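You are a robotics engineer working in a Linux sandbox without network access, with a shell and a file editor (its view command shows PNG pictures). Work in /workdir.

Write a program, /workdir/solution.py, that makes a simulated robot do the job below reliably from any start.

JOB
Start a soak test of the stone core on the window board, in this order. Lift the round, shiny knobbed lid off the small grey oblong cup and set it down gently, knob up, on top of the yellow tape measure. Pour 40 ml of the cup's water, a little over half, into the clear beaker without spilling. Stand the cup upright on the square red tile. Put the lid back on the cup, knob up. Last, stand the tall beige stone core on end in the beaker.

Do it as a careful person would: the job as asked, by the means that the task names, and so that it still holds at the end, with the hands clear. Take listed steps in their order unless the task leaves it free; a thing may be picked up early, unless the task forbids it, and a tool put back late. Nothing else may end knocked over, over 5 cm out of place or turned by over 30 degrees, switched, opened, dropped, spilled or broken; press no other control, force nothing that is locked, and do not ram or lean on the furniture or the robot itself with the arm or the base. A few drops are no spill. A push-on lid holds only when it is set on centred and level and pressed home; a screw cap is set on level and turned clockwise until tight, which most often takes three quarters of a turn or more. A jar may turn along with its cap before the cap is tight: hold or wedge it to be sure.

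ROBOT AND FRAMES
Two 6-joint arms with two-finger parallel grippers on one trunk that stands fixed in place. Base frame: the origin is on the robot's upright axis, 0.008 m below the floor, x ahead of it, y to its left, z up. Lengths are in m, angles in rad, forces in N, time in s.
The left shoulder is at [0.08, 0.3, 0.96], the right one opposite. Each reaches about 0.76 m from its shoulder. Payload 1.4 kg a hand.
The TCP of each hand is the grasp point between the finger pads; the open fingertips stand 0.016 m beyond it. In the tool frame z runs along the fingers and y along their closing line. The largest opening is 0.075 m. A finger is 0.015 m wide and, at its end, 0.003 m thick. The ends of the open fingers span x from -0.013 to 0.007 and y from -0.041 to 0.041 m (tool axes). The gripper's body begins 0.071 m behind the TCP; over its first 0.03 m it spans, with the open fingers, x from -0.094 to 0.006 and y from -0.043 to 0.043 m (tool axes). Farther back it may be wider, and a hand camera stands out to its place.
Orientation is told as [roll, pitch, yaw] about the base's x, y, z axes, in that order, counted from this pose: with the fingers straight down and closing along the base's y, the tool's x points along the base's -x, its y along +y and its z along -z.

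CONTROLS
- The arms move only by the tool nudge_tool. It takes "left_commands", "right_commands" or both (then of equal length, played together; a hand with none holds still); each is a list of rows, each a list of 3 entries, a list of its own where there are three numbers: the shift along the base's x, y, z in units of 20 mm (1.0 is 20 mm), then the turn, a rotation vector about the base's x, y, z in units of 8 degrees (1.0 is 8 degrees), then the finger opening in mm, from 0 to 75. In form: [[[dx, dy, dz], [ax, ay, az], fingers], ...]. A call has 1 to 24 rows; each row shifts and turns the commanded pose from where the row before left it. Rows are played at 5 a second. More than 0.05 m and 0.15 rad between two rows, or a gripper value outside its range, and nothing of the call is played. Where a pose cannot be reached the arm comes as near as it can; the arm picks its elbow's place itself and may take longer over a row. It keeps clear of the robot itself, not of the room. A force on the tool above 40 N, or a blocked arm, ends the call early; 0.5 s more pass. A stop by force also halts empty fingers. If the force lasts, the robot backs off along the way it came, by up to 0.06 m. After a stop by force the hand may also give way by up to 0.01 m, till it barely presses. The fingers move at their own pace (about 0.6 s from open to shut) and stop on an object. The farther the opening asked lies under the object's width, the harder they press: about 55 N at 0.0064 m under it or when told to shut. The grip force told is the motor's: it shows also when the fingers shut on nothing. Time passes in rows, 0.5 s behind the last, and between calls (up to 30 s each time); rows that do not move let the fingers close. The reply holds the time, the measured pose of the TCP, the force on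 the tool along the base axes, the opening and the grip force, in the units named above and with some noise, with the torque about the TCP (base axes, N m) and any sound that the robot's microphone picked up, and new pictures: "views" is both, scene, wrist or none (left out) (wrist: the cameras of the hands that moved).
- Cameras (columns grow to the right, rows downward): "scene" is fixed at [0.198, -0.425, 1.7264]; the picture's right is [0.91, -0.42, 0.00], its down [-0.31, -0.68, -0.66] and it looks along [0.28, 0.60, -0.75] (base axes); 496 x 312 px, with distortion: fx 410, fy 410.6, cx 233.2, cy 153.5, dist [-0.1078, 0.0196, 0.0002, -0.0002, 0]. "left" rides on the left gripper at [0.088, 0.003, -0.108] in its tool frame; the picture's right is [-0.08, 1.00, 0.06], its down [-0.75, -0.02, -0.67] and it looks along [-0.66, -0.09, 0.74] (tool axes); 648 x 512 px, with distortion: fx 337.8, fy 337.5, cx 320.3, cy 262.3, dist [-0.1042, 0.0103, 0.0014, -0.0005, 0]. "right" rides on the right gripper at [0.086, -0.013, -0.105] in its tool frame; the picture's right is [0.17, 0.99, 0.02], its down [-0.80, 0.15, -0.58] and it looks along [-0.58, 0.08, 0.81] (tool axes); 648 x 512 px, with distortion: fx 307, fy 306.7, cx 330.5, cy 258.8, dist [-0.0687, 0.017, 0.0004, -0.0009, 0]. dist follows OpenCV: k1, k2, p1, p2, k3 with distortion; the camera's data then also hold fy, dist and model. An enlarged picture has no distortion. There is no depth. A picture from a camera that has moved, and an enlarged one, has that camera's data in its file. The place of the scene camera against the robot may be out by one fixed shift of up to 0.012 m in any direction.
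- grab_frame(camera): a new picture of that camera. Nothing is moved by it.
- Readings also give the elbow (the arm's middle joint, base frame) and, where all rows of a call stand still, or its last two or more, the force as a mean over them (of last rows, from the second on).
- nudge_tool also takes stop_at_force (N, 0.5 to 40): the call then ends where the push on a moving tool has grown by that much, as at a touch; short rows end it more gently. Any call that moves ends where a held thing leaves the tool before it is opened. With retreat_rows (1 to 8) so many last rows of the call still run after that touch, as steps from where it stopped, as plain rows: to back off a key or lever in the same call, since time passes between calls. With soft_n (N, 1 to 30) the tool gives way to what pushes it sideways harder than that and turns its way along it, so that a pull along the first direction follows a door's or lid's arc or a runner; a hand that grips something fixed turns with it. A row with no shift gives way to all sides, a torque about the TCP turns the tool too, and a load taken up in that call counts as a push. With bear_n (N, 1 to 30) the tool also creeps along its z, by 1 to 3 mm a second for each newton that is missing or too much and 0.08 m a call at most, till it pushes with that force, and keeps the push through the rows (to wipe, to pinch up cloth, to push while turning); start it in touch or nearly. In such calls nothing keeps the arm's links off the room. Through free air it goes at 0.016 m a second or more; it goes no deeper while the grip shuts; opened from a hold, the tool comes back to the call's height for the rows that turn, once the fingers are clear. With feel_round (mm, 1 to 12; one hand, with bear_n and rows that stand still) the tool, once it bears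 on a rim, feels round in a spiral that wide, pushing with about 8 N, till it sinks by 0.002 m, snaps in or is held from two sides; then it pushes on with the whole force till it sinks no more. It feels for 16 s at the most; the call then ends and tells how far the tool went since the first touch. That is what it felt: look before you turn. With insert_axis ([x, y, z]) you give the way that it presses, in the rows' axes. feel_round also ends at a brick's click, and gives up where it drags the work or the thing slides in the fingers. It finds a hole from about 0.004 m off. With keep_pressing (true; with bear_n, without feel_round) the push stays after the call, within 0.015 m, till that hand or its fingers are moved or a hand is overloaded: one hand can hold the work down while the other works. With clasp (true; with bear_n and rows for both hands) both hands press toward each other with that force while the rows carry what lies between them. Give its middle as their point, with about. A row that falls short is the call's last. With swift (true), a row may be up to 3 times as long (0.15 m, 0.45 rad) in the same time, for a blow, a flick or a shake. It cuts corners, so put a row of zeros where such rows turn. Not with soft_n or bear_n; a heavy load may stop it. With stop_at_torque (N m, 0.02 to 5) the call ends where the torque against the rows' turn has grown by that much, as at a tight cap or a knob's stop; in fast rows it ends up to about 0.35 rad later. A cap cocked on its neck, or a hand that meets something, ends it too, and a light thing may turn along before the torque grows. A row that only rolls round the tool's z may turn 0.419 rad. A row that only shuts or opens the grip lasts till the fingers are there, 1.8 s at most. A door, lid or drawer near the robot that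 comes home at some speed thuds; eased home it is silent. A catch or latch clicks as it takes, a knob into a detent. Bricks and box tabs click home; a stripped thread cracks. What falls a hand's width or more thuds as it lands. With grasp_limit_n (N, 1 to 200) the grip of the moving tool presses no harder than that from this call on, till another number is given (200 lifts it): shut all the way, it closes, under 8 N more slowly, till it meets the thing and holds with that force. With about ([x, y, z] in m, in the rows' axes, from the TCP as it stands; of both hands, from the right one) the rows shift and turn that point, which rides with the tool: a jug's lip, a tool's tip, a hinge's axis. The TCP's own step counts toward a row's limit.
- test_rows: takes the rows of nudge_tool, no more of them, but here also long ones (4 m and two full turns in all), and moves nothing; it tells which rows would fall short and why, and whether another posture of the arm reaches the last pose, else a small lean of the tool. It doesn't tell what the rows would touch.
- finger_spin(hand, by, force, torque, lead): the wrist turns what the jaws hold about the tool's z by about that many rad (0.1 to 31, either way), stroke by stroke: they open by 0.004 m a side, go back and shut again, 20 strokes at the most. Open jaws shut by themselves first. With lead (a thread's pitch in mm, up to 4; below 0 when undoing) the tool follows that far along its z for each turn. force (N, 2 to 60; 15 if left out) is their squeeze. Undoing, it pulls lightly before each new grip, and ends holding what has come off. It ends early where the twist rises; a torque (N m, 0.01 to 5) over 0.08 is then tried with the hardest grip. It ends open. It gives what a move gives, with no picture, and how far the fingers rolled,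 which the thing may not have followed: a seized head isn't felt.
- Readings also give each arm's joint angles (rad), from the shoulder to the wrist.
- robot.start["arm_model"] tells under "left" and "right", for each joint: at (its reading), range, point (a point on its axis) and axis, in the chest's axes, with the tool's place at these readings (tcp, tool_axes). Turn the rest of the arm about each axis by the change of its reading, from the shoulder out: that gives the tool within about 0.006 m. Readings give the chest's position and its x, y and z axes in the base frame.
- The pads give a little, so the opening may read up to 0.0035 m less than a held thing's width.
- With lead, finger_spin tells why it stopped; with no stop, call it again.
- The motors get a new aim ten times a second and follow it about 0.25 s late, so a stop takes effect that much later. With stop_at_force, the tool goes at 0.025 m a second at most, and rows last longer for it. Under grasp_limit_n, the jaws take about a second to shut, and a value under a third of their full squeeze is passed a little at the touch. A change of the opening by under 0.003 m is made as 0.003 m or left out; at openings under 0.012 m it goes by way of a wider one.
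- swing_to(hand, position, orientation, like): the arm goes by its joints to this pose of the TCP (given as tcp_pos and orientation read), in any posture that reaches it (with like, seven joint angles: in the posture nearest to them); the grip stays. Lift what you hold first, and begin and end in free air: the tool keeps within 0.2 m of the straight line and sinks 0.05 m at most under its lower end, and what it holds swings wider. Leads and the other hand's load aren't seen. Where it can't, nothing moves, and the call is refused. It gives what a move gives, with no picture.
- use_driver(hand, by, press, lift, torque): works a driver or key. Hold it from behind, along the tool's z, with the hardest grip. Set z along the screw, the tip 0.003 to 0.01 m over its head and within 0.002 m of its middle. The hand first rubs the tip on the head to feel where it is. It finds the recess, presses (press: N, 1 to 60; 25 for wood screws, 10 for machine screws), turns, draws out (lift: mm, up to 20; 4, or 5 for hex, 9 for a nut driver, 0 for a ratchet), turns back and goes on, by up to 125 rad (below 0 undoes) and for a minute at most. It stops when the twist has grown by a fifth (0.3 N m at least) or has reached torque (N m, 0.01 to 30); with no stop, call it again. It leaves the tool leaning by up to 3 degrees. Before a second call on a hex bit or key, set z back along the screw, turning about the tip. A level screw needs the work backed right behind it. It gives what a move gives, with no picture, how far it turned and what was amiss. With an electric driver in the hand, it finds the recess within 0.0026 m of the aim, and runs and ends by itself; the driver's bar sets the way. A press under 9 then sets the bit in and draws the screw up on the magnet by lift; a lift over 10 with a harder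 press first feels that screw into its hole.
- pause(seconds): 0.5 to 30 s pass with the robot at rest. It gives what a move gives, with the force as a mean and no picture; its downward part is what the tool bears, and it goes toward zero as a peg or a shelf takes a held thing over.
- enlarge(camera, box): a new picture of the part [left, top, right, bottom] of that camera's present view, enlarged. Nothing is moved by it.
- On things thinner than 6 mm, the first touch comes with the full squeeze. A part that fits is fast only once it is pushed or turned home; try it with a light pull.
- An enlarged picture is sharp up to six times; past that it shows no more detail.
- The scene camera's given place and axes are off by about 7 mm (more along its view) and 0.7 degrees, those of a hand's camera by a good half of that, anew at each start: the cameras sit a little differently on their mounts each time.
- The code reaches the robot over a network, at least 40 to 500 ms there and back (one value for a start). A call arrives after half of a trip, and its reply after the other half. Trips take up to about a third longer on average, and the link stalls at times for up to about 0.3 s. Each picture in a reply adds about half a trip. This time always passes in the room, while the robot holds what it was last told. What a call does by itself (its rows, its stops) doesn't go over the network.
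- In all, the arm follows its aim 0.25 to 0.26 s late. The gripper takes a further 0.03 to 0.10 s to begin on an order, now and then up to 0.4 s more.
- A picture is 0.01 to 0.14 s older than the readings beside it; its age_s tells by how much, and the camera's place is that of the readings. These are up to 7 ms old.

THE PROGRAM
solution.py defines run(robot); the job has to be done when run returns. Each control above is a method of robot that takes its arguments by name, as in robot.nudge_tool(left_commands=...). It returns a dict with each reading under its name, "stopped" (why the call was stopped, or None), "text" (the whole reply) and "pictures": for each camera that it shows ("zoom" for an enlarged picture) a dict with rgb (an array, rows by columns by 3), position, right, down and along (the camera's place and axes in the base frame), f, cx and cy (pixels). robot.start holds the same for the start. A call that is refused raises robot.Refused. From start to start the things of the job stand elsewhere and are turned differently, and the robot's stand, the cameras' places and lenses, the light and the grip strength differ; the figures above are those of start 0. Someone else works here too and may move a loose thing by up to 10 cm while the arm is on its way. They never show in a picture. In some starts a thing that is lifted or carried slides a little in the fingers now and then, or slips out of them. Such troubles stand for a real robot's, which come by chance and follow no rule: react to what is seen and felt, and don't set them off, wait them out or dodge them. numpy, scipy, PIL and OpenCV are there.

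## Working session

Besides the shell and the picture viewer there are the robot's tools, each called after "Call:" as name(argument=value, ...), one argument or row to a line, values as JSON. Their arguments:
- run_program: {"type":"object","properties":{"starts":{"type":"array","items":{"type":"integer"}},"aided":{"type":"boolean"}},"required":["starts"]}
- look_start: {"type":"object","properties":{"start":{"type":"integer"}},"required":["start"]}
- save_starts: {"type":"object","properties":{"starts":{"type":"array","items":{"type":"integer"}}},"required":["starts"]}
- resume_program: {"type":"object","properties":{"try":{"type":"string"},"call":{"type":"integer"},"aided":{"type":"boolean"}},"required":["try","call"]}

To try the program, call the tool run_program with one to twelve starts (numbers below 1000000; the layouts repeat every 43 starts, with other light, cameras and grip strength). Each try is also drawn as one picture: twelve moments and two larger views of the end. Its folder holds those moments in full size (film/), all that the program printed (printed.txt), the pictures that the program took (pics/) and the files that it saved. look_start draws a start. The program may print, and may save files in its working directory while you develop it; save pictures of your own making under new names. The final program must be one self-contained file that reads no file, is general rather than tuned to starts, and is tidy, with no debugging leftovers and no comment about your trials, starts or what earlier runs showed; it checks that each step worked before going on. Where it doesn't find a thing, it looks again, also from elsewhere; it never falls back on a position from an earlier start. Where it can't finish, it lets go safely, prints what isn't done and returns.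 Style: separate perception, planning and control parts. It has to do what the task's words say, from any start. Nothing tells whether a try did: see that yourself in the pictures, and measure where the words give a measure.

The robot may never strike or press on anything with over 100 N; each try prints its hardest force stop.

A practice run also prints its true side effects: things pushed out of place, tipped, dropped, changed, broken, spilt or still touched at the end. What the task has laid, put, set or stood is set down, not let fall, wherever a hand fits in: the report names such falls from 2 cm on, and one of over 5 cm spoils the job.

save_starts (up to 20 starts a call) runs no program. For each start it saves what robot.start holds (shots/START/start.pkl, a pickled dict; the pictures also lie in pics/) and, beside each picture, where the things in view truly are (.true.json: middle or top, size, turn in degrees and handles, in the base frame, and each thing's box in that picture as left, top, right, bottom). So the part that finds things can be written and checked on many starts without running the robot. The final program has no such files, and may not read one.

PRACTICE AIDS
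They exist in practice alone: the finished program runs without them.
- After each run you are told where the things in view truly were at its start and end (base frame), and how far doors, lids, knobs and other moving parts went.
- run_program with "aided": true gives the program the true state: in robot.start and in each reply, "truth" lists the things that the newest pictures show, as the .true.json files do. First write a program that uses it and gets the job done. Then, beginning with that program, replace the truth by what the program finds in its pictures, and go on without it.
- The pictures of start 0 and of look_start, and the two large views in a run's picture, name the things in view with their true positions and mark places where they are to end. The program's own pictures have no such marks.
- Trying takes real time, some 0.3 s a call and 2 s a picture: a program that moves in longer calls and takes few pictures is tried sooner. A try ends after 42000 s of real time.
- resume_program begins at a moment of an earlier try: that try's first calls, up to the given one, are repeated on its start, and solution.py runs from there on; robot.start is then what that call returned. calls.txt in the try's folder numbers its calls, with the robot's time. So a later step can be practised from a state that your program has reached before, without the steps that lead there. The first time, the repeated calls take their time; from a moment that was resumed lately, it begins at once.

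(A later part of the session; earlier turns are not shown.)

```bash
cd /workdir && cat src/40_finding* src/70_arm*
```

```text
# ======================================================================================
# Perception: finding the things
# ======================================================================================

def stencil(mark, yaw):
    """The grain of a turned ring, to lay over the overhead grain."""
    corners = mark @ about(2, yaw).T
    points, tangents, _ = edge_points([(corners, np.roll(corners, -1, 0), 0)], 0.0005)
    half = int(abs(corners[:, :2]).max() / COARSE.step) + 3
    columns, rows = np.round(points[:, :2] / COARSE.step).astype(int).T + half
    directions = doubled(tangents).mean(0) - doubled(tangents)
    image = np.zeros((2 * half + 1, 2 * half + 1, 2), np.float32)
    np.add.at(image, (rows, columns), directions / len(points))
    return cv2.GaussianBlur(image, (0, 0), 0.6)


def spot(shape, views, foot, area, count):
    """The likeliest poses of an upright shape with its foot at a height, by its marks."""
    yaws = [0] if shape.round else np.arange(0, 180, 7.5) * DEG
    scores = np.zeros((len(yaws), *area.shape), np.float32)
    for mark in shape.rings(shape.marks):
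        edges = cv2.split(overhead_grain(views, foot + mark[0, 2]))
        for score, yaw in zip(scores, yaws):
            for image, kernel in zip(edges, cv2.split(stencil(mark, yaw))):
                score += cv2.filter2D(image, -1, kernel, borderType=cv2.BORDER_CONSTANT)
    best = scores.max(0)
    rows, columns = np.nonzero(area & (best == cv2.dilate(best, np.ones((9, 9)))))
    return [pose(COARSE.places(np.array([columns[k], rows[k]]), foot),
                 about(2, yaws[scores[:, rows[k], columns[k]].argmax()]))
            for k in np.argsort(-best[rows, columns])[:count]]


def spot_round(shape, view, places, screens, count):
    """The likeliest poses of a round shape at the places, by its whole outline in one view."""
    places = places[view.lens.frames(view.project(places + shape.height / 2 * UP))]
    if len(places):
        frames = pose(places, about(2, bearing(places - view.eye)))
        points, tangents, _ = shape.outline(apply(inv(frames), view.eye).mean(0))
        points, tips = (apply(frames, each[::3]) for each in (points, points + tangents))
        found = sample(grain(view.tones, 2), view.project(points))
        found = (found * doubled(view.normals(points, tips - points))).sum(2)
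        scores = (found * view.sees(points, screens)).sum(1)
        for _ in range(count):
            yield frames[scores.argmax()]
            scores[norm(places - places[scores.argmax()], axis=1) < 0.012] = -np.inf


def gauge(view, cup):
    """The water in the upright cup by the highest waterline in a view, and how clear that is."""
    freedoms = np.diag([0.001, 0.001, 0.001, 0.002, 0.002, 0.01])
    frame = OutlineFitter(cup.shape.outline, [view], freedoms).refine(cup.pose).pose
    levels, scores = np.arange(HOLLOW.FLOOR + 0.001, 0.6 * HOLLOW.RIM, 0.0002), []
    for level in levels:
        corners = HOLLOW.waterline(level)
        points, tangents, shades = edge_points([(corners, np.roll(corners, -1, 0), -1)], 0.001)
        seen = HOLLOW.shows(apply(inv(frame), view.eye), points) & view.sees(apply(frame, points))
        scores.append(0)
        if seen.sum() >= 15:
            outline = apply(frame, points[seen]), tangents[seen] @ frame[:3, :3].T, shades[seen]
            probe = EdgeProbe(view, outline, 4)
            telling = probe.slopes(cup.foot, np.eye(6)[[2]])[:, 0]**2
            scores[-1] = np.average(probe.nearest(np.zeros(seen.sum()), 1.2)[1], weights=telling)
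    peaks = find_peaks(scores, height=max(0.2, 0.6 * max(scores)), prominence=0.05)[0]
    return (HOLLOW.volume(levels[peaks[-1]]), scores[peaks[-1]]) if len(peaks) else (0.0, 0.0)


def slides(view, shape, grip, count):
    """The likeliest poses of a shape that has slid far between the fingers."""
    def score(frame):
        points, tangents, _ = shape.outline(apply(inv(frame), view.eye))
        points, tangents = apply(frame, points), tangents @ frame[:3, :3].T
        return len(points) and np.mean(
            sample(edges, view.project(points)[None]) * doubled(view.normals(points, tangents)))

    edges, up = grain(view.tones, 4), grip[:3, 2]
    ahead, down, tilt = grid(np.arange(-0.018, 0.019, 0.006), np.arange(-0.012, 0.029, 0.004),
                             np.arange(-24, 25, 4) * DEG)
    moved = shifted(grip, np.outer(ahead, np.cross([0, 1, 0], up)) - np.outer(down, up))
    return sorted(pose(rotation=about(1, tilt)) @ moved, key=score)[-count:]


def seat(view, thing, grip):
    """A held thing's pose in the tool frame: as it was, unless a view shows that it slid.

    None if it doesn't show near there.
    """
    view, shape = view.carried_to(np.eye(4)), thing.shape
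    freedoms = np.diag([0.004, 0.0005, 0.004, 0.015, 0.06, 0.015])
    freedoms[3:, :3] = np.cross(freedoms[3:, 3:], grip[:3, 3])
    fitter = OutlineFitter(shape.outline, [view], freedoms)
    fit = fitter.fit(grip)
    if fit.merit < 0.4:
        far = max(map(fitter.fit, slides(view, shape, grip, 8)), key=lambda each: each.merit)
        fit = far if far.merit > fit.merit + 0.13 else fit
    if fit.merit < (0.15 if shape is LID else 0.25):
        return None
    # An edge is easily taken for its neighbour: the less clear a fit, the more it has to gain.
    unmoved = OutlineFitter(shape.outline, [view], freedoms / 15).refine(grip)
    return fit.pose if unmoved.merit < fit.merit**2 else grip


class Scene:
    """The things on the board, kept up to date from every view."""

    def __init__(self, board):
        self.board = board
        self.tile = Thing("tile", TILE, 0.85)
        self.core = Thing("core", CORE, 0.7, mass=0.68)
        self.tape = Thing("tape measure", TAPE, 0.64)
        self.beaker = Thing("beaker", BEAKER, 0.48)
        self.lid = Thing("lid", LID, 0.6, mass=0.09)
        self.cup = Thing("cup", CUP, 0.55, mass=0.16)
        self.things = [self.lid, self.cup, self.tape, self.core, self.beaker, self.tile]

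    def screens(self, *ignored):
        """What may hide a thing."""
        return [solid for thing in self.things
                if not (thing.missing or thing in ignored or thing is self.beaker)
                for solid in thing.solids()]

    def obstacles(self, *ignored):
        """What a hand has to keep clear of."""
        frame, tall = self.board.frame, (-0.4, 0.9)
        left = max(apply(inv(frame) @ thing.pose, thing.shape.corners)[:, 1].max()
                   for thing in self.things)
        board = box((-0.005, 0.5), (0, 1.4), (-0.4, 0))
        window = box((BOARD_DEPTH, 0.6), (0, 1.4), tall)
        reveal = np.r_[box([0.06], (-0.7, 0.03), tall), box([0.3], (-0.7, 0.14), tall)]
        clutter = box((0.02, 0.3), (left + 0.005, 1.4), (0, 0.27))
        solids = [Solid(apply(frame, part)) for part in (board, window, reveal, clutter)]
        for thing in self.things:
            if thing.missing:
                solids.append(self._whereabouts(thing))
            elif thing not in ignored:
                solids += thing.solids()
        return solids

    def _whereabouts(self, thing):
        """Where a missing thing may stand: near its last place, or without one all over."""
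        heights = 0, thing.shape.height
        if thing.foot.any():
            return Solid(thing.foot + np.vstack([ring(z, 0.13, count=12) for z in heights]))
        return Solid(apply(self.board.frame, box((0, BOARD_DEPTH), (0, 1.4), heights)))

    def overlooks(self, eyes, thing):
        """Whether camera places are high enough to tell a thing from a window frame."""
        return eyes[..., 2] > self.board.height + thing.shape.height + 0.02

    def discover(self, views):
        """Find all things in views from all round, and the size of the tape measure."""
        tape = self.tape
        for tape.shape in (TAPE.scaled(1.0), TAPE.scaled(1.08), TAPE):
            for thing in [self.beaker, *self.things]:
                if thing.missing:
                    self.find(thing, views)
        if not tape.missing:
            fits = {}
            for tape.shape in map(TAPE.scaled, np.arange(0.94, 1.13, 0.015)):
                fits[tape.shape] = self._fitter(tape, views).refine(self._grounded(tape))
            tape.shape = max(fits, key=lambda shape: fits[shape].score)
            tape.pose = fits[tape.shape].pose

    def find(self, thing, views):
        """Look for a thing at its last place and all over the board; tell whether it was found."""
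        if not self.overlooks(views[-1].eye, thing):
            return False
        fitter = self._fitter(thing, views)
        if thing is not self.core and not self.beaker.missing:
            # The beaker's edges mustn't pass for those of something behind it.
            fitter.screens += self.beaker.solids()
        area = self.board.covers(COARSE.plane(self.board.height), 0.005)
        fits = [fitter.refine(frame) for foot in self._footings(thing)
                for frame in spot(thing.shape, views, foot, area, 3)]
        fits.append(fitter.fit(self._grounded(thing)))
        if thing is self.core and len(views) == 1:
            places = Chart(0.006).plane(self.board.height)
            places = places[self.board.covers(places, 0.02)]
            fits += map(fitter.fit, spot_round(CORE, views[0], places, fitter.screens, 6))
        fits = [fit for fit in fits if fit.shown > 0.5 and fit.support > thing.least]
        if thing is self.lid:
            knob = self._fitter(replace(thing, shape=KNOB), views)
            fits = [fit for fit in fits if knob.refine(fit.pose).support > 0.45]
        if fits:
            thing.pose, thing.missing = max(fits, key=lambda fit: fit.score).pose, False
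        return bool(fits)

    def update(self, view, held=None):
        """Learn from a new view; gives the things that it showed."""
        self.board.align(view, self.screens())
        seen = [thing for thing in self.things if thing is not held and self.check(thing, view)]
        off = self.lid.foot - self.tape.top
        if not self.lid.missing and self.lid is not held and abs(off[2]) < 0.002:
            # The tape measure hardly shows under the lid, which marks its place instead.
            self.tape.pose = shifted(self.tape.pose, off * (norm(off) > 0.025))
            self.tape.missing = False
        return seen

    def check(self, thing, view):
        """Follow a thing in a view; tell whether it was seen."""
        if thing.missing:
            return self.find(thing, [view])
        fit = self._fitter(thing, [view]).fit(self._grounded(thing))
        # A far or low view tells little about how far off a thing stands.
        sight = thing.foot - view.eye
        doubt = 1 - min(0.5 * sight[2] / (sight @ sight), 1, key=abs)**2
        away = about(2, bearing(sight))[:, 0]
        frame = shifted(fit.pose, doubt * away * (away @ (thing.foot - fit.pose[:3, 3])))
        in_place = norm(frame[:3, 3] - thing.foot) < 0.007
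        least = thing.least - in_place * (0.12 + doubt * max(thing.least - 0.5, 0))
        if fit.shown > (0.3 if in_place else 0.5) and fit.support > least:
            if fit.shown > 0.36:
                thing.pose = frame
            return True
        # An outline of which only parallel sides show has no support, however clear they are.
        thing.missing = fit.shown > 0.5 and not (in_place and fit.score > 0.55)
        return thing.missing and self.find(thing, [view])

    def _fitter(self, thing, views):
        freedoms = np.diag([0.005, 0.005, 0.0003, 0, 0, 0 if thing.shape.round else 0.08])
        return OutlineFitter(thing.shape.outline, views, freedoms, self.screens(thing))

    def _footings(self, thing):
        """The heights at which a thing may stand."""
        tile, cup = TILE.height, CUP.height
        rises = {self.lid: [cup, self.tape.shape.height, tile + cup, 0, tile],
                 self.cup: [0, tile], self.core: [0, BEAKER_FLOOR]}
        return self.board.height + np.array(rises.get(thing, [0]))

    def _grounded(self, thing):
        """A thing's pose, set upright on the nearest footing."""
        footings = self._footings(thing)
        foot = footings[abs(footings - thing.foot[2]).argmin()]
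        return pose([*thing.foot[:2], foot], about(2, bearing(thing.pose[:3, 0])))
# ======================================================================================
# Control: one arm
# ======================================================================================

BRISK, STEADY, SLOW, GENTLE = 0.18, 0.12, 0.06, 0.02
ROW_TIME = 0.2


class Arm:
    """Moves a hand to true poses, in spite of its soft joints and their friction."""

    # How far each joint sags under a load (rad per N m), and rests short of its command: always
    # (rad), and besides by a share of its sag.
    SOFTNESS = np.array([0.0125] * 3 + [0.1] * 3)
    LAG = np.array([0.004, 0.007, 0.008, 0.006, 0.0055, 0.004])
    DRAG = np.array([0, 0.12, 0.16, 0.05, 0.05, 0])
    LEVERS = np.array([0.2, 0.2, 0.2, 0.15, 0.15, 0.15])

    def __init__(self, robot, side):
        self.robot, self.side = robot, side
        self.errors = ArmErrors(Linkage(robot.start, side))
        self.opening, self.load, self.lost = WIDE_OPEN, 0.0, False
        self.way, self.trim, self.blocks = np.zeros(6), np.zeros(6), []
        self._read(robot.start)
        self.command = self.aim = self.posture.tool
        self.mount = inv(self.posture.tool) @ camera_pose(robot.start["pictures"][side])
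        self.view = View(robot.start["pictures"][side], self.errors, self.posture)

    @property
    def tool(self):
        """The tool's true pose."""
        return self.errors.true_tool(self.posture)

    def picture(self):
        """A new view from the hand's camera."""
        picture = self.robot.grab_frame(camera=self.side)["pictures"][self.side]
        self._note(camera_pose(picture) @ inv(self.mount), self.posture.opening)
        self.view = View(picture, self.errors, self.posture)
        return self.view

    def close_up(self, points):
        """An enlarged view of the part of the last picture that shows some points."""
        pixels = self.view.project(points)
        corners = np.clip([pixels.min(0) - 10, pixels.max(0) + 10], 0, self.view.lens.size - 1)
        reply = self.robot.enlarge(camera=self.side, box=corners.astype(int).ravel().tolist())
        return View(reply["pictures"]["zoom"], self.errors, self.posture)

    def follow(self, path, speed):
        """Move along true tool poses, setting off and arriving softly."""
        path = np.r_[line(self.aim, path[0])[:-1], path]
        joints, steps = self._joints(path), step_between(path[:-1], path[1:])
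        effort = np.max([norm(steps[:, :3], axis=1), 0.25 * norm(steps[:, 3:], axis=1),
                         (self.LEVERS * abs(np.diff(joints, axis=0))).max(1)], axis=0)
        run = np.r_[0, np.cumsum(effort + 1e-9)]
        rows = np.arange(int(np.ceil(run[-1] / speed / ROW_TIME)) + 2)
        pace = np.minimum(np.minimum(rows + 1, len(rows) - rows - 0.5), 3)
        marks = run[-1] * np.cumsum(pace) / pace.sum()
        self._play(np.column_stack([np.interp(marks, run, each) for each in joints.T]))

    def move(self, goal, speed=SLOW):
        """Move straight to a true tool pose."""
        self.follow(goal[None], speed)

    def swing(self, goal):
        """Swing round the arm's base to a true tool pose."""
        self.follow(arc(self.aim, goal, self.errors.linkage.base), BRISK)

    def fold(self, goal):
        """Make the hand narrow and draw it straight in, and only then swing it round to a pose."""
        base = self.errors.linkage.base
        self.set_fingers(0.03)
        if self.aim[0, 3] > goal[0, 3] + 0.08:
            self.move(shifted(self.aim, [-0.04, 0, 0.01]))
        angle = bearing(self.aim[:3, 3] - base) - bearing(goal[:3, 3] - base)
        self.follow(arc(swung(goal, base, angle), goal, base), BRISK)

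    def settle(self, goal, tolerance, point=(0, 0, 0)):
        """Work a point of the tool to where it belongs at a pose close by."""
        if norm(self.tool[:3, 3] - self.aim[:3, 3]) > 0.014:
            raise Trouble(f"something holds up the {self.side} hand")
        wanted = self._joints(goal)
        for _ in range(5):
            if norm(apply(self.tool, point) - apply(goal, point)) < tolerance:
                return
            miss = wanted - self._joints(self.tool)
            turning = (miss * self.way < 0) & (abs(miss) > 0.002)
            moved = wanted - self._joints(self.aim)
            self.trim = self.trim + np.where(turning, 0.3, 0.9) * (miss - moved)
            self.way, self.aim = np.where(turning, np.sign(miss), self.way), goal
            self._play([wanted])

    def set_fingers(self, opening, **options):
        """Open or shut the fingers, and wait for them."""
        self.opening = opening
        self._send(self._holding_command()[None], **options)

    def bear(self, load):
        """Take up a load (kg) on the spot, or hand it over."""
        loads = np.linspace(self.load, load, 2 + int(abs(load - self.load) / 0.2))[1:]
        self.load = load
        self._play([self._joints(self.aim)] * len(loads), loads)

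    def weigh(self):
        """Work out the load from how far the joints give."""
        joints = self.posture.joints
        given = joints - self.errors.nominal.inverse(self.command)[0] + self.LAG * self.way
        sag = self._sag(joints) - self.DRAG * abs(self._sag(joints)) * self.way
        self.load = max(given @ sag / (sag @ sag), 0)

    def shun(self):
        """Have later plans keep away from the present posture, if they can."""
        self.blocks.append(self.posture.joints)

    def _sag(self, joints):
        return self.SOFTNESS * self.errors.nominal.torques(joints, 1.0, np.zeros(4))

    def _joints(self, tools):
        return self.errors.linkage.inverse(tools)[0]

    def _read(self, reply):
        rotation = Rotation.from_euler("xyz", reply[self.side + "_orientation"]).as_matrix()
        self._note(pose(reply[self.side + "_tcp_pos"], rotation @ FINGERS_DOWN),
                   reply[self.side + "_opening"])

    def _note(self, tool, opening):
        joints = self.errors.nominal.inverse(tool)[0]
        self.posture = Posture(tool, joints, opening, self.load, self.way)

    def _play(self, joints, loads=()):
        """Go through true joint angles, one set to a row."""
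        commands, last = [], self._joints(self.aim)
        for angles, load in zip_longest(joints, loads, fillvalue=self.load):
            self.way = np.clip(self.way + (angles - last) / 0.002, -1, 1)
            self.trim, last = self.trim * np.exp(-norm(angles - last) / 0.3), angles
            sag = load * self._sag(angles)
            commands.append(angles - self.errors.offsets(angles, load, self.way) - sag
                            + (self.LAG + self.DRAG * abs(sag)) * self.way + self.trim)
        self.aim = self.errors.linkage.forward(last)[0]
        self._send(self.errors.nominal.forward(np.array(commands))[0])

    def _send(self, commands, **options):
        rows = []
        for step in step_between(np.r_[[self.command], commands[:-1]], commands):
            parts = 1 + int(max(norm(step[:3]) / 0.049, norm(step[3:]) / 0.147))
            rows += parts * [[(step[:3] / parts / 0.02).tolist(),
                              (step[3:] / parts / (8 * DEG)).tolist(), 1000 * self.opening]]
        self.command = commands[-1]
        for first in range(0, len(rows), 24):
            reply = self.robot.nudge_tool(
                **{self.side + "_commands": rows[first:first + 24]}, **options)
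            self._read(reply)
            self._check(reply)

    def _check(self, reply):
        """If a call was cut short, take up the arm's present pose as its aim."""
        stopped = reply["stopped"]
        if stopped or "out of reach" in reply["text"]:
            self.command = self.posture.tool if stopped else self._holding_command()
            self.aim, self.trim = self.tool, np.zeros(6)
            self.lost = "left the tool" in (stopped or "")
            if not self.lost:
                self.shun()
            raise Trouble(f"the {self.side} arm stopped: {stopped or 'a pose was out of reach'}")

    def _holding_command(self):
        joints = self.posture.joints
        return self.errors.nominal.forward(joints - self.load * self._sag(joints))[0]
```

```bash
cd /workdir && cat src/50_planning*
```

```text
# ======================================================================================
# Planning
# ======================================================================================

SPINS = pose(rotation=about(2, np.arange(0, 360, 10) * DEG))
STAND_OFF, LIFT = 0.07, 0.025
NO_CARGO = np.zeros((0, 3))
# How far the water stands under the cup's lip before and after a pour, and how high over it
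# when a very small pour and a whole dose are cut off.
FREEBOARD, LAST_HEADS = 0.005, (0.0027, 0.0038)


def backed(tools, distance=STAND_OFF):
    """Tool poses drawn back along their fingers."""
    return shifted(tools, -distance * tools[..., :3, 2])


def cheapest(options):
    return min(options, key=lambda option: option.cost)


def same_poses(thing):
    """The poses in which a thing looks just as it stands."""
    return thing.pose @ SPINS[::1 if thing.shape.round else len(SPINS) // 2]


def turned_like(thing, frame):
    """Of the poses in which a thing looks as it stands, the one that is turned like a frame."""
    frames = same_poses(thing)
    return frames[(frames[:, :3, 0] @ frame[:3, 0]).argmax()]


def squared(grip, grasp):
    """A thing's pose in the tool frame, once the fingers have shut on it near a grasp."""
    off = grip @ grasp
    return pose(off[:3, 3] * [1, 0, 1], about(1, np.arctan2(-off[2, 0], off[0, 0]))) @ inv(grasp)


@dataclass
class Grasps:
    """The tool's poses in a thing's frame, and their costs, for gripping a width with a force."""
    tools: np.ndarray
    costs: np.ndarray
    width: float
    force: float

    @property
    def opening(self):
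        """How wide the fingers open for them."""
        return self.width + 0.014

    @classmethod
    def by_knob(cls):
        pitch = np.arange(20, 66, 5)
        tools = backed(pose(0.022 * UP, aimed(pitch * DEG, 0)), 0.009)
        return cls(tools, ((pitch - 35) / 20)**2, 0.019, 40)

    @classmethod
    def across_cup(cls):
        pitch, offset, height = grid(np.arange(10, 71, 10), [-0.02, -0.003, 0.014], [0.056, 0.064])
        lever = offset - (0.071 - height) * np.tan(pitch * DEG)
        costs = ((pitch - 40) / 50)**2 + (lever / 0.025)**2 + 50 * (height - 0.056)
        return cls(pose(np.c_[offset, 0 * offset, height], aimed(pitch * DEG, 0)), costs, 0.06, 45)

    @classmethod
    def by_cup_wall(cls):
        """For moving the cup out of a place where the hand has no room around it."""
        pitch, heading, end = grid([30, 40, 50], [0, np.pi], [0, 1])
        walls = pose(rotation=about(2, end * np.pi / 2)) @ pose(
            [0, 0.0282, 0.068] + np.outer(end, [0, 0.02, 0]), about(0, -HOLLOW.SLOPE))
        tools = walls @ pose(rotation=aimed(pitch * DEG, heading))
        return cls(tools, 4 + ((pitch - 35) / 30)**2, 0.003, 45)

    @classmethod
    def across_core(cls):
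        pitch, height = grid(np.arange(30, 91, 10), [0.116, 0.128])
        costs = ((pitch - 50) / 50)**2 + (height - 0.116) / 0.04
        return cls(pose(np.outer(height, UP), aimed(pitch * DEG, 0)), costs, 0.056, 60)


GRASPS = {LID: [Grasps.by_knob()], CORE: [Grasps.across_core()],
          CUP: [Grasps.across_cup(), Grasps.by_cup_wall()]}


def pouring(beaker, side, heading, veer, tilt):
    """The cup's poses with its lip over the beaker, as low as the beaker's rim lets it be.

    It is tilted toward a side of its own, which points to a heading; that veers as it tilts.
    """
    side, heading, tilt = np.broadcast_arrays(side, heading + veer * (1 - tilt), tilt)
    rotation = about(2, heading) @ about(1, tilt) @ about(2, -side)
    lip = HOLLOW.rim[(about(2, side)[..., 0] @ HOLLOW.rim.T).argmax(-1)]
    frames = pose(beaker.top + 0.007 * about(2, heading)[..., 0], rotation) @ pose(-lip)
    points = apply(frames, np.linspace(lip, lip * [0.93, 0.88, 0], 12, axis=-2)) - beaker.top
    outside = np.maximum(norm(points[..., :2], axis=-1) - 0.045, 0)
    return shifted(frames, UP * (0.009 - (points[..., 2] + outside).min(-1, keepdims=True)))


def pouring_tilts(volume, keep, side):
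    """The cup's tilt in each row of a pour: from the brink to full flow, a while there, back."""
    ready, done = (HOLLOW.tilt_for(water, side, -FREEBOARD) for water in (volume, keep))
    flowing = HOLLOW.tilt_for(keep, side, np.interp(volume - keep, (0, DOSE), LAST_HEADS))
    return np.interp(range(25), [0, 12, 20, 24], [ready, flowing, flowing, done])


@dataclass
class Hold:
    """A thing's pose, the tool's pose in the thing's frame, and what that choice costs."""
    frame: np.ndarray
    grasp: np.ndarray
    cost: float


class Planner:
    """Weighs poses and ways for a hand and its cargo, among all but the thing that it handles."""

    def __init__(self, arm, scene, thing, opening, cargo=NO_CARGO):
        self.linkage, self.blocks = arm.errors.linkage, arm.blocks
        self.board, self.laden = scene.board, len(cargo) > 0
        column = self.linkage.base + np.r_[ring(-0.3, 0.06, count=12), ring(0.1, 0.06, count=12)]
        other_arm = AT_REST * [1, -np.sign(self.linkage.base[1]), 1]
        self.obstacles = [*scene.obstacles(thing), *map(Solid, (other_arm, DECK, column))]
        stalk = np.linspace(arm.mount[:3, 3], MOTOR.mean(0), 5)
        self.points = np.vstack([*both_fingers(np.r_[FINGER, skin(FINGER, 0.03)], opening),
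                                 skin(PALM, 0.04), MOTOR, stalk, apply(arm.mount, CAMERA), cargo])
        self.radii = np.r_[np.zeros(len(self.points) + len(KNUCKLE)), [ARM_RADIUS] * 4]

    def _clearance(self, tools, joints):
        _, places, axes = self.linkage.forward(joints)
        _, elbow, wrist, swivel = np.moveaxis(places, -2, 0)
        x, y = axes[..., 4, :], axes[..., 3, :]
        knuckle = apply(pose(swivel, np.stack([x, y, np.cross(x, y)], -1)), KNUCKLE)
        links = np.stack([swivel, wrist, (3 * wrist + elbow) / 4, (wrist + elbow) / 2], -2)
        points = np.float32(np.concatenate([apply(tools, self.points), knuckle, links], -2))
        return np.stack([(solid.distance(points, 0.08) - self.radii).min(-1)
                         for solid in self.obstacles], -1)

    def _overhangs(self, tools):
        """Whether the cargo would miss the board if it fell."""
        return self.laden & ~self.board.covers(tools[..., :3, 3], 0.04)

    def _blocked(self, joints):
        """How often the arm got into trouble near each path."""
        return sum((norm(joints - block, axis=-1) < 0.25).any(-1) for block in self.blocks)

    def costs(self, paths, extra=0.0, most=12):
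        """What each path costs in closeness to joint limits and obstacles; inf if it won't do.

        Only the most promising paths are tested for obstacles, more only if none of these do.
        """
        joints, spare = self.linkage.inverse(paths)
        spare = spare.min(-1)
        strain = np.where(spare > 0.02, extra + (0.08 / np.maximum(spare, 0.02))**2, np.inf)
        strain += 0.1 * (joints[..., 4:]**2).sum(-1).mean(-1) + 5 * self._blocked(joints)
        costs, order = np.full(len(paths), np.inf), np.argsort(strain)[:np.isfinite(strain).sum()]
        for first in range(0, len(order), most):
            some = order[first:first + most]
            if strain[some[0]] > costs.min() - 0.5 * first / most:
                break
            room = self._clearance(paths[some], joints[some]).min(-2)
            crowding = ((0.016 / np.maximum(room, 0.004))**2 - 0.16).sum(-1)
            costs[some] = np.where(room.min(-1) > 0.004, strain[some] + crowding, np.inf)
        return costs

    def allows(self, path):
        """Whether a path is just about within reach and clear."""
        joints, spare = self.linkage.inverse(path)
        return spare.min() > 0 and self._clearance(path, joints).min() > 0.001

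    def hold(self, frames, choices, extra=0.0, rise=LIFT):
        """The best of a thing's poses and of its grasps, for taking it up or setting it down."""
        tools = (frames[:, None] @ choices).reshape(-1, 4, 4)
        stations = [backed(tools), backed(tools, STAND_OFF / 2), tools, shifted(tools, UP * rise)]
        costs = self.costs(np.stack(stations, 1), np.tile(extra, len(frames)))
        frame, grasp = divmod(costs.argmin(), len(choices))
        return Hold(frames[frame], choices[grasp], costs.min())

    def pour(self, beaker, grasp):
        """The side, heading and veer for pouring with a grasp, and the cost."""
        ways = np.column_stack(grid(np.array([-58, -45, -32, 32, 45, 58]) * DEG,
                                    np.arange(0, 360, 20) * DEG, [-0.7, 0, 0.7]))
        frames = pouring(beaker, *ways.T[..., None], np.array([0, 20, 35, 45, 55, 69]) * DEG)
        costs = self.costs(frames @ grasp, abs(abs(ways[:, 0]) - 45 * DEG))
        return ways[costs.argmin()], costs.min()

    def route(self, start, goal):
        """A clear path: direct, or lifted, drawn in and turned into line with the arm."""
        reach = max(norm((end[:3, 3] - self.linkage.base)[:2]) for end in (start, goal))
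        radii = {0.17, *(max(reach - pull, 0.21) for pull in (0, 0.05, 0.12, 0.22, 1))}
        paths = np.array([self._detour(start, goal, *how) for how in product(
            (-1, 0, 0.03, 0.06, 0.1, 0.15), radii, (0, 0.7))])
        steps = norm(np.diff(paths[..., :3, 3], axis=1, prepend=paths[:, :1, :3, 3]), axis=2)
        joints, spares = self.linkage.inverse(paths)
        efforts = ((steps * (1 + self._overhangs(paths))).sum(1) + self._blocked(joints)
                   + 0.05 * abs(np.diff(joints, axis=1)).sum((1, 2)))
        efforts[spares.min(1) < min(0.02, *spares[0, [0, -1]]) - 0.01] = np.inf
        best, least = None, np.inf
        for k in np.argsort(efforts):
            if efforts[k] >= least:
                break
            room = self._clearance(paths[k], joints[k])
            cost = efforts[k] + self._risk(room, steps[k].cumsum()[:, None])
            if cost < least:
                best, least = paths[k], cost
        if best is None:
            raise Trouble("there is no clear way for the hand")
        return best

    def _detour(self, start, goal, lift, radius, ease):
        def drawn_in(end):
            out = (end[:3, 3] - base) * [1, 1, 0]
            shift = UP * max(height - end[2, 3], 0) + out * min(radius / norm(out) - 1, 0)
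            return nudged(end, np.r_[shift, UP * ease * np.arcsin(end[:3, 1] @ out / norm(out))])

        base, height = self.linkage.base, max(start[2, 3], goal[2, 3]) + lift
        first, second = drawn_in(start), drawn_in(goal)
        return np.vstack([line(start, first, count=8), arc(first, second, base),
                          line(second, goal, count=8)])

    @staticmethod
    def _risk(room, run):
        """A path has to have room, less so near its ends if these are tight."""
        wanted = np.minimum(np.minimum(room[0] + run / 5, room[-1] + (run[-1] - run) / 5), 0.027)
        if (room < np.minimum(np.minimum(room[0], room[-1]) - 0.004, 0.005)).any():
            return np.inf
        return (np.maximum(wanted - room, 0).max(0)**2).sum() / 0.02**2

    def outlook(self, tools, shown, near):
        """Of poses that show these shares of something, a good one close to a pose."""
        away = step_between(near, tools)
        extra = (8 * norm(away[:, :3], axis=1) + norm(away[:, 3:], axis=1) + self._overhangs(tools)
                 + np.interp(shown, [0.3, 0.6, 1], [15, 1.6, 0], left=np.inf))
        costs = self.costs(tools[:, None], extra / 3)
        if np.isinf(costs.min()):
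            raise NoOutlook("there is no place to look from")
        return tools[costs.argmin()]


def viewpoints(arm, target, laden):
    """Tool poses with a target before the camera; a laden hand tilts no more than it has to."""
    headings = bearing(target - arm.errors.linkage.base) + np.arange(-45, 46, 15) * DEG
    if laden:
        rotation = arm.aim[:3, :3] @ about(1, max(115 * DEG - lean(arm.aim), 0))
        rotations = about(2, headings + np.pi / 2 - bearing(rotation[:, 1])) @ rotation
    else:
        rotations = aimed(*grid(np.arange(10, 51, 8) * DEG, headings[1::2]))
    spots = grid([0.07, 0.04, 0.01, -0.03], np.linspace(-0.1, 0.1, 5), np.arange(0.03, 0.32, 0.04))
    return (pose(target, rotations)[:, None] @ pose(-np.column_stack(spots))).reshape(-1, 4, 4)


@dataclass
class Place:
    """Where a thing is to stand: on a base, or without one at a spot of the board."""
    base: Thing = None
    spot: np.ndarray = None
    inside: bool = False

    @property
    def point(self):
        if self.base is None:
            return self.spot[:3, 3]
        return self.base.foot + BEAKER_FLOOR * UP if self.inside else self.base.top

    @property
    def rise(self):
        """How high over it a thing has to arrive."""
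        return 0.11 if self.inside else LIFT

    def holds(self, thing):
        """Whether a thing stands there, well within the edges of the base."""
        if self.base is None:
            return norm(thing.foot - self.point) < 0.02
        off = abs((thing.foot - self.point) @ self.base.pose[:3, :3])
        leeways = {CUP: (0.008, 0.0045), TILE: (0.02, 0.02), BEAKER: (0.025, 0.025)}
        leeway = leeways.get(self.base.shape, (0.011, 0.011))
        return not thing.missing and (off < (*leeway, 0.006)).all()

    def frames(self, thing):
        """The poses that a thing may have there."""
        if self.base is None:
            return same_poses(replace(thing, pose=self.spot))
        return pose(self.point) @ SPINS


@dataclass
class Move:
    """An arm takes a thing with a hold, which is one of some grasps, to bring it to a place."""
    arm: object
    thing: Thing
    grasps: Grasps
    hold: Hold
    place: Place
    cost: float


class Tactics:
    """Chooses the arm and the grasp for a task, and a move that makes way for it if need be."""

    SECOND_ARM, DETOUR = 1.0, 3.0

    def __init__(self, scene, arms):
        self.scene, self.arms = scene, arms

    def next_move(self, thing, place, pour=False):
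        """The move that brings a thing to a place, or the one that has to come before it."""
        core = self.scene.core
        uses = {arm: self._uses(arm, thing, place, pour) + k * self.SECOND_ARM
                for k, arm in enumerate(self.arms)}
        fair = min(costs.min() for costs in uses.values()) + self.DETOUR + 1
        best = self._first_move(thing, place, uses, fair)
        if best.cost > fair + self.DETOUR and thing is not core:
            with core.supposed(shifted(core.pose, -UP)):
                freed = self._first_move(thing, place, uses, fair)

            def afterwards():
                planner, hold = self._planner(freed.arm, thing, freed.grasps), freed.hold
                if norm(core.foot - freed.place.point) < 0.1:
                    return np.inf
                return freed.cost + planner.hold(hold.frame[None], hold.grasp[None]).cost

            if freed.cost + self.DETOUR < best.cost:
                best = cheapest([best, *self._detours(core, afterwards)])
        if np.isinf(best.cost):
            raise NoPlan(f"no hand can bring the {thing.name} to its place")
        return best

    def parking(self, hand):
        """A free spot close by where a hand can set down what it holds."""
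        def cost(place, crowding):
            hold = planner.hold(place.frames(thing), inv(hand.grip)[None])
            return hold.cost + crowding + 10 * norm(place.point - thing.foot)

        thing = hand.held
        planner = self._planner(hand, thing, hand.grasps)
        spots = self._free_spots(thing)
        if not spots:
            raise Trouble(f"there is no free spot for the {thing.name}")
        return min(spots, key=lambda spot: cost(*spot))[0]

    def _first_move(self, thing, place, uses, fair):
        """The thing goes to its place at once if that costs little, else maybe by a free spot."""
        def direct():
            frames = same_poses(thing)
            holds = {arm: self._planner(arm, thing, grasps).hold(frames, grasps.tools, use)
                     for arm, use in uses.items()}
            return cheapest(Move(arm, thing, grasps, hold, place, hold.cost)
                            for arm, hold in holds.items())

        grasps = GRASPS[thing.shape][0]
        move = direct()
        if move.cost < fair:
            return move
        return cheapest([move, *self._detours(thing, lambda: direct().cost)])

    def _planner(self, arm, thing, grasps, cargo=NO_CARGO):
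        return Planner(arm, self.scene, thing, grasps.opening, cargo)

    def _each_grasp(self, arm, thing, grasps, frames, rise=LIFT):
        planner = self._planner(arm, thing, grasps)
        return [planner.hold(frames, tool[None], cost, rise)
                for tool, cost in zip(grasps.tools, grasps.costs)]

    def _uses(self, arm, thing, place, pour):
        """What each grasp costs once the thing is in the hand."""
        grasps = GRASPS[thing.shape][0]
        holds = self._each_grasp(arm, thing, grasps, place.frames(thing), place.rise)
        for hold in holds:
            if pour and np.isfinite(hold.cost):
                cargo = apply(inv(hold.grasp), thing.shape.skin)
                planner = self._planner(arm, thing, grasps, cargo)
                hold.cost += planner.pour(self.scene.beaker, hold.grasp)[1]
        return np.array([hold.cost for hold in holds])

    def _detours(self, thing, afterwards):
        """Moves of a thing to free spots, each with the cost of what follows."""
        spots = []
        for place, crowding in self._free_spots(thing):
            with thing.supposed(place.spot):
                spots.append((place, self.DETOUR + crowding + afterwards()))
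        for arm, grasps in product(self.arms, GRASPS[thing.shape]):
            planner = self._planner(arm, thing, grasps)
            takes = self._each_grasp(arm, thing, grasps, same_poses(thing))
            for place, later in spots:
                costs = [take.cost + later for take in takes]
                put = planner.hold(place.frames(thing), grasps.tools, costs)
                hold = next(take for take in takes if np.array_equal(take.grasp, put.grasp))
                yield Move(arm, thing, grasps, hold, place, put.cost)

    def _free_spots(self, thing):
        """Places on the bare board between the job's things, and how crowded each one is."""
        board = self.scene.board
        ends = [apply(inv(board.frame), each.foot)[1] for each in self.scene.things]
        own = np.clip(apply(inv(board.frame), thing.foot), [0.07, 0, 0], [0.2, 1, 0])
        others = grid(np.arange(0.07, 0.22, 0.02), np.arange(min(ends) + 0.05, max(ends), 0.02), 0)
        points = apply(board.frame, np.r_[[own], np.column_stack(others)])
        radius = norm(thing.shape.corners[:, :2], axis=1).max()
        room = np.min([solid.distance(points + 0.015 * UP, 0.12)
                       for solid in self.scene.obstacles(thing)[1:]], 0) - radius
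        free = (room > 0.012) & board.covers(points, 0.055)
        chosen = [0] if free[0] else []
        for k in np.argsort(-room + 0.05 * norm(points - thing.foot, axis=1)):
            if free[k] and all(norm(points[k] - points[j]) > 0.05 for j in chosen):
                chosen.append(k)
        headings = bearing(points - np.mean([arm.errors.linkage.base for arm in self.arms], 0))
        return [(Place(spot=pose(points[k], about(2, headings[k] + yaw))), (0.02 / room[k])**2)
                for k in chosen[:14] for yaw in ([0] if thing.shape.round else [-0.6, 0, 0.6])]
```

```bash
cd /workdir && cat src/75_hand*
```

```text
# ======================================================================================
# Control: looking, taking, pouring and setting down
# ======================================================================================

def expect(thing, before):
    """Make sure that a thing still stands where it was."""
    if thing.missing or norm(thing.foot - before[:3, 3]) > 0.012:
        raise Trouble(f"the {thing.name} isn't where it was")


class Hand(Arm):
    """An arm at work on the board.

    The grip is the held thing's pose in the tool frame; slid is how far that has changed.
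    """

    MOST_SLIDE, CALM_WATER = 0.012, 0.55

    def __init__(self, robot, side):
        super().__init__(robot, side)
        self.scene = self.held = self.grasps = self.grip = None
        self.slid, self.tours = 0.0, 0

    def planner(self, laden=True):
        cargo = apply(self.grip, self.held.shape.skin) if self.held and laden else NO_CARGO
        opening = max(self.opening, self.posture.opening)
        return Planner(self, self.scene, self.held, opening, cargo)

    def go(self, goal):
        """Go to a pose round whatever is in the way."""
        if norm(step_between(self.aim, goal)) > 1e-3:
            self.follow(self.planner().route(self.aim, goal), STEADY if self.held else BRISK)

    def look(self):
        """Take a picture and learn from it; gives the things that it showed."""
        view = self.picture()
        self._feel_grip()
        if self.held:
            grip = seat(view, self.held, self.grip)
            if grip is None:
                self.slid += self.MOST_SLIDE
            else:
                self.slid += norm((inv(grip) - inv(self.grip))[:3, 3])
                self.grip = grip
            self.held.pose = view.tool @ self.grip
        return self.scene.update(view, self.held)

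    def _feel_grip(self):
        thing = self.held
        if thing and (self.lost or self.posture.opening < self.grasps.width - 0.012):
            thing.pose, thing.missing = self.tool @ self.grip, True
            thing.foot[2] = self.scene.board.height
            self.held, self.load, self.lost = None, 0.0, False
            raise Trouble(f"the {thing.name} slipped out of the fingers")

    def _expect_firm(self):
        if self.slid >= self.MOST_SLIDE:
            raise BadGrip(f"the {self.held.name} has slid in the fingers")

    def face(self, thing, near, suits=None):
        """Go where the camera shows a thing, close to a pose; suits may rule out camera places."""
        tools = np.r_[[near], viewpoints(self, thing.middle, bool(self.held))]
        camera = self.view.carried_to(np.eye(4))
        cargo = self.held.solids(self.grip) if self.held else []
        points = apply(thing.pose, thing.shape.corners)
        seen, eyes = camera.sees(apply(inv(tools), points), cargo), apply(tools, camera.eye)
        lifted = np.broadcast_to(points + 0.003 * UP, (*seen.shape, 3))
        for solid in self.scene.screens(thing, self.held, self.scene.lid):
            seen &= ~solid.hides(eyes[:, None], lifted)
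        shown = seen.mean(1) * (suits(eyes) if suits else 1)
        for eye in thing.poor_eyes:
            shown *= np.where(norm(eyes - eye, axis=1) < 0.05, 0.5, 1)
        self.go(self.planner().outlook(tools, shown, near))

    def inspect(self, thing, near):
        """Look whether a thing still stands where it is thought to."""
        before = thing.pose
        self.face(thing, near)
        if thing not in self.look():
            thing.missing = True
        expect(thing, before)

    def search(self, thing, points):
        """Look for a missing thing at each of the points, each time from a new place."""
        for point in points:
            if thing.missing:
                thing.poor_eyes.append(self.view.eye)
                with suppress(Trouble):
                    self.face(replace(thing, pose=pose(point), shape=SEARCHED), self.aim,
                              lambda eyes: self.scene.overlooks(eyes - 0.02 * UP, thing))
                    self.look()
        if thing.missing:
            raise (BadGrip if self.held else Trouble)(f"the {thing.name} can't be found")

    def measure_water(self, least=0.0):
        """Look into the standing cup; gives the volume of its water, once that lies calm."""
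        cup, low = self.scene.cup, HOLLOW.waterline(0.008)

        def suits(eyes):
            shown = HOLLOW.shows(apply(inv(cup.pose), eyes)[:, None], low).mean(1)
            return np.minimum(shown / 0.35, 1)

        before = cup.pose
        self.face(cup, self.aim, suits)
        self.look()
        expect(cup, before)
        for _ in range(3):
            volume, clarity = gauge(self.close_up(apply(cup.pose, cup.shape.corners)), cup)
            if clarity > self.CALM_WATER:
                break
            self.robot.pause(seconds=2)
        if volume <= least or clarity < self.CALM_WATER - 0.1 * len(cup.poor_eyes):
            cup.poor_eyes.append(self.view.eye)
            raise Trouble("the water in the cup doesn't show, or there is too little of it")
        return volume

    def take(self, move):
        """Grasp a thing and lift it."""
        thing, hold, self.grasps = move.thing, move.hold, move.grasps

        def goal():
            return turned_like(thing, hold.frame) @ hold.grasp

        self.opening = self.grasps.opening
        self.go(backed(goal()))
        if thing not in self.look() and not thing.missing:
            self.inspect(thing, self.aim)
            self.go(backed(goal()))
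        expect(thing, hold.frame)
        approach = line(backed(goal(), STAND_OFF - 0.015), shifted(goal(), 0.001 * UP))
        if not Planner(self, self.scene, thing, self.opening).allows(approach):
            raise Trouble(f"there is no room for the hand at the {thing.name}")
        self.follow(approach, SLOW)
        self.look()
        expect(thing, hold.frame)
        self.settle(goal(), 0.0025)
        self.set_fingers(0.0, grasp_limit_n=self.grasps.force)
        if abs(self.posture.opening - self.grasps.width) > 0.005:
            raise Trouble(f"the fingers missed the {thing.name}")
        self.grip = squared(inv(self.tool) @ turned_like(thing, hold.frame), hold.grasp)
        self.held, self.slid, self.lost = thing, 0.0, False
        self._lift(high=move.place.base is not None)

    def _lift(self, high):
        thing, origin = self.held, Place(spot=self.held.pose)
        self.bear(thing.mass)
        self.move(shifted(self.aim, LIFT * UP))
        self.weigh()
        self.look()
        if high and self.slid < self.MOST_SLIDE:
            self._rise()
            self.look()
        if self.slid >= self.MOST_SLIDE:
            self.put(origin)
            raise Trouble(f"the {thing.name} slid in the fingers")

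    def _rise(self):
        """Lift the held thing straight up to the height at which it is carried."""
        low = self.scene.beaker.top[2] + 0.02 - (self.aim @ self.grip)[2, 3]
        self._toward(shifted(self.aim, max(low, 0) * UP))

    def _toward(self, goal):
        """Move straight toward a pose, as far as the arm reaches."""
        path = line(self.aim, goal)
        within_reach = np.cumprod(self.errors.linkage.inverse(path[1:])[1] > 0.03).sum()
        self.follow(path[:1 + within_reach], SLOW)

    def _expect_clear(self, cost, task):
        """Make sure that a task with the held thing can be done."""
        if np.isinf(cost):
            lost_sight = any(thing.missing for thing in self.scene.things)
            raise (Trouble if lost_sight else BadGrip)(f"the hand has no room to {task}")

    def put(self, place):
        """Set the held thing down softly, let go, and make sure that it stands there."""
        thing, base = self.held, place.base
        hold = self.planner(False).hold(place.frames(thing), inv(self.grip)[None], rise=place.rise)
        self._expect_clear(hold.cost, f"set the {thing.name} down")

        def goal(rise):
            return pose(place.point + rise * UP, hold.frame[:3, :3]) @ inv(self.grip)

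        if base:
            with suppress(NoOutlook):
                self.inspect(base, goal(place.rise + 0.015))
        self.go(goal(place.rise))
        for rise in (0.105, 0.065, 0.008) if place.inside else (0.007,):
            before = base and base.pose
            self.move(goal(rise))
            self.look()
            if base:
                expect(base, before)
                self.settle(goal(rise), 0.002, self.grip[:3, 3])
        self.move(goal(-0.003), GENTLE)
        self.let_go()
        self.inspect(thing, self.aim)
        if not place.holds(thing):
            raise Trouble(f"the {thing.name} doesn't stand well in its place")

    def let_go(self):
        """Hand the weight over to what is underneath, open the fingers and draw them back."""
        thing, self.held = self.held, None
        self.bear(0.0)
        thing.pose = self.tool @ self.grip
        self.set_fingers(self.grasps.opening)
        self.move(backed(self.aim))

    def back_off(self):
        """After trouble, get clear of the things nearby."""
        with suppress(Trouble):
            self._feel_grip()
        if self.held:
            self._rise()
        else:
            if not self.opening:
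                self.set_fingers(self.grasps.opening)
            self._toward(backed(self.aim))

    def pour(self, water, keep):
        """Tilt the cup over the beaker, so that it keeps only so much of its water.

        A slow trickle would run down the cup's outside, so the stream is cut off while it's full.
        """
        beaker = self.scene.beaker
        way, cost = self.planner().pour(beaker, inv(self.grip))
        self._expect_clear(cost, "tilt the cup over the beaker")

        def tools(tilts):
            return pouring(beaker, *way, tilts) @ inv(self.grip)

        self.inspect(beaker, tools(0))
        self._expect_firm()
        self.go(tools(0))
        before, tilts = beaker.pose, pouring_tilts(water.left, keep, way[0])
        approach = tools(np.linspace(0, tilts[0], 12))
        try:
            self.follow(approach, STEADY)
            self.look()
            expect(beaker, before)
            self._expect_firm()
            self.settle(tools(tilts[0]), 0.004)
            water.left = None
            self._play(self._joints(tools(tilts[1:])))
        finally:
            if self.held and not self.lost:
                nearest = norm(step_between(self.aim, approach), axis=1).argmin()
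                self.follow(approach[nearest::-1], STEADY)
```

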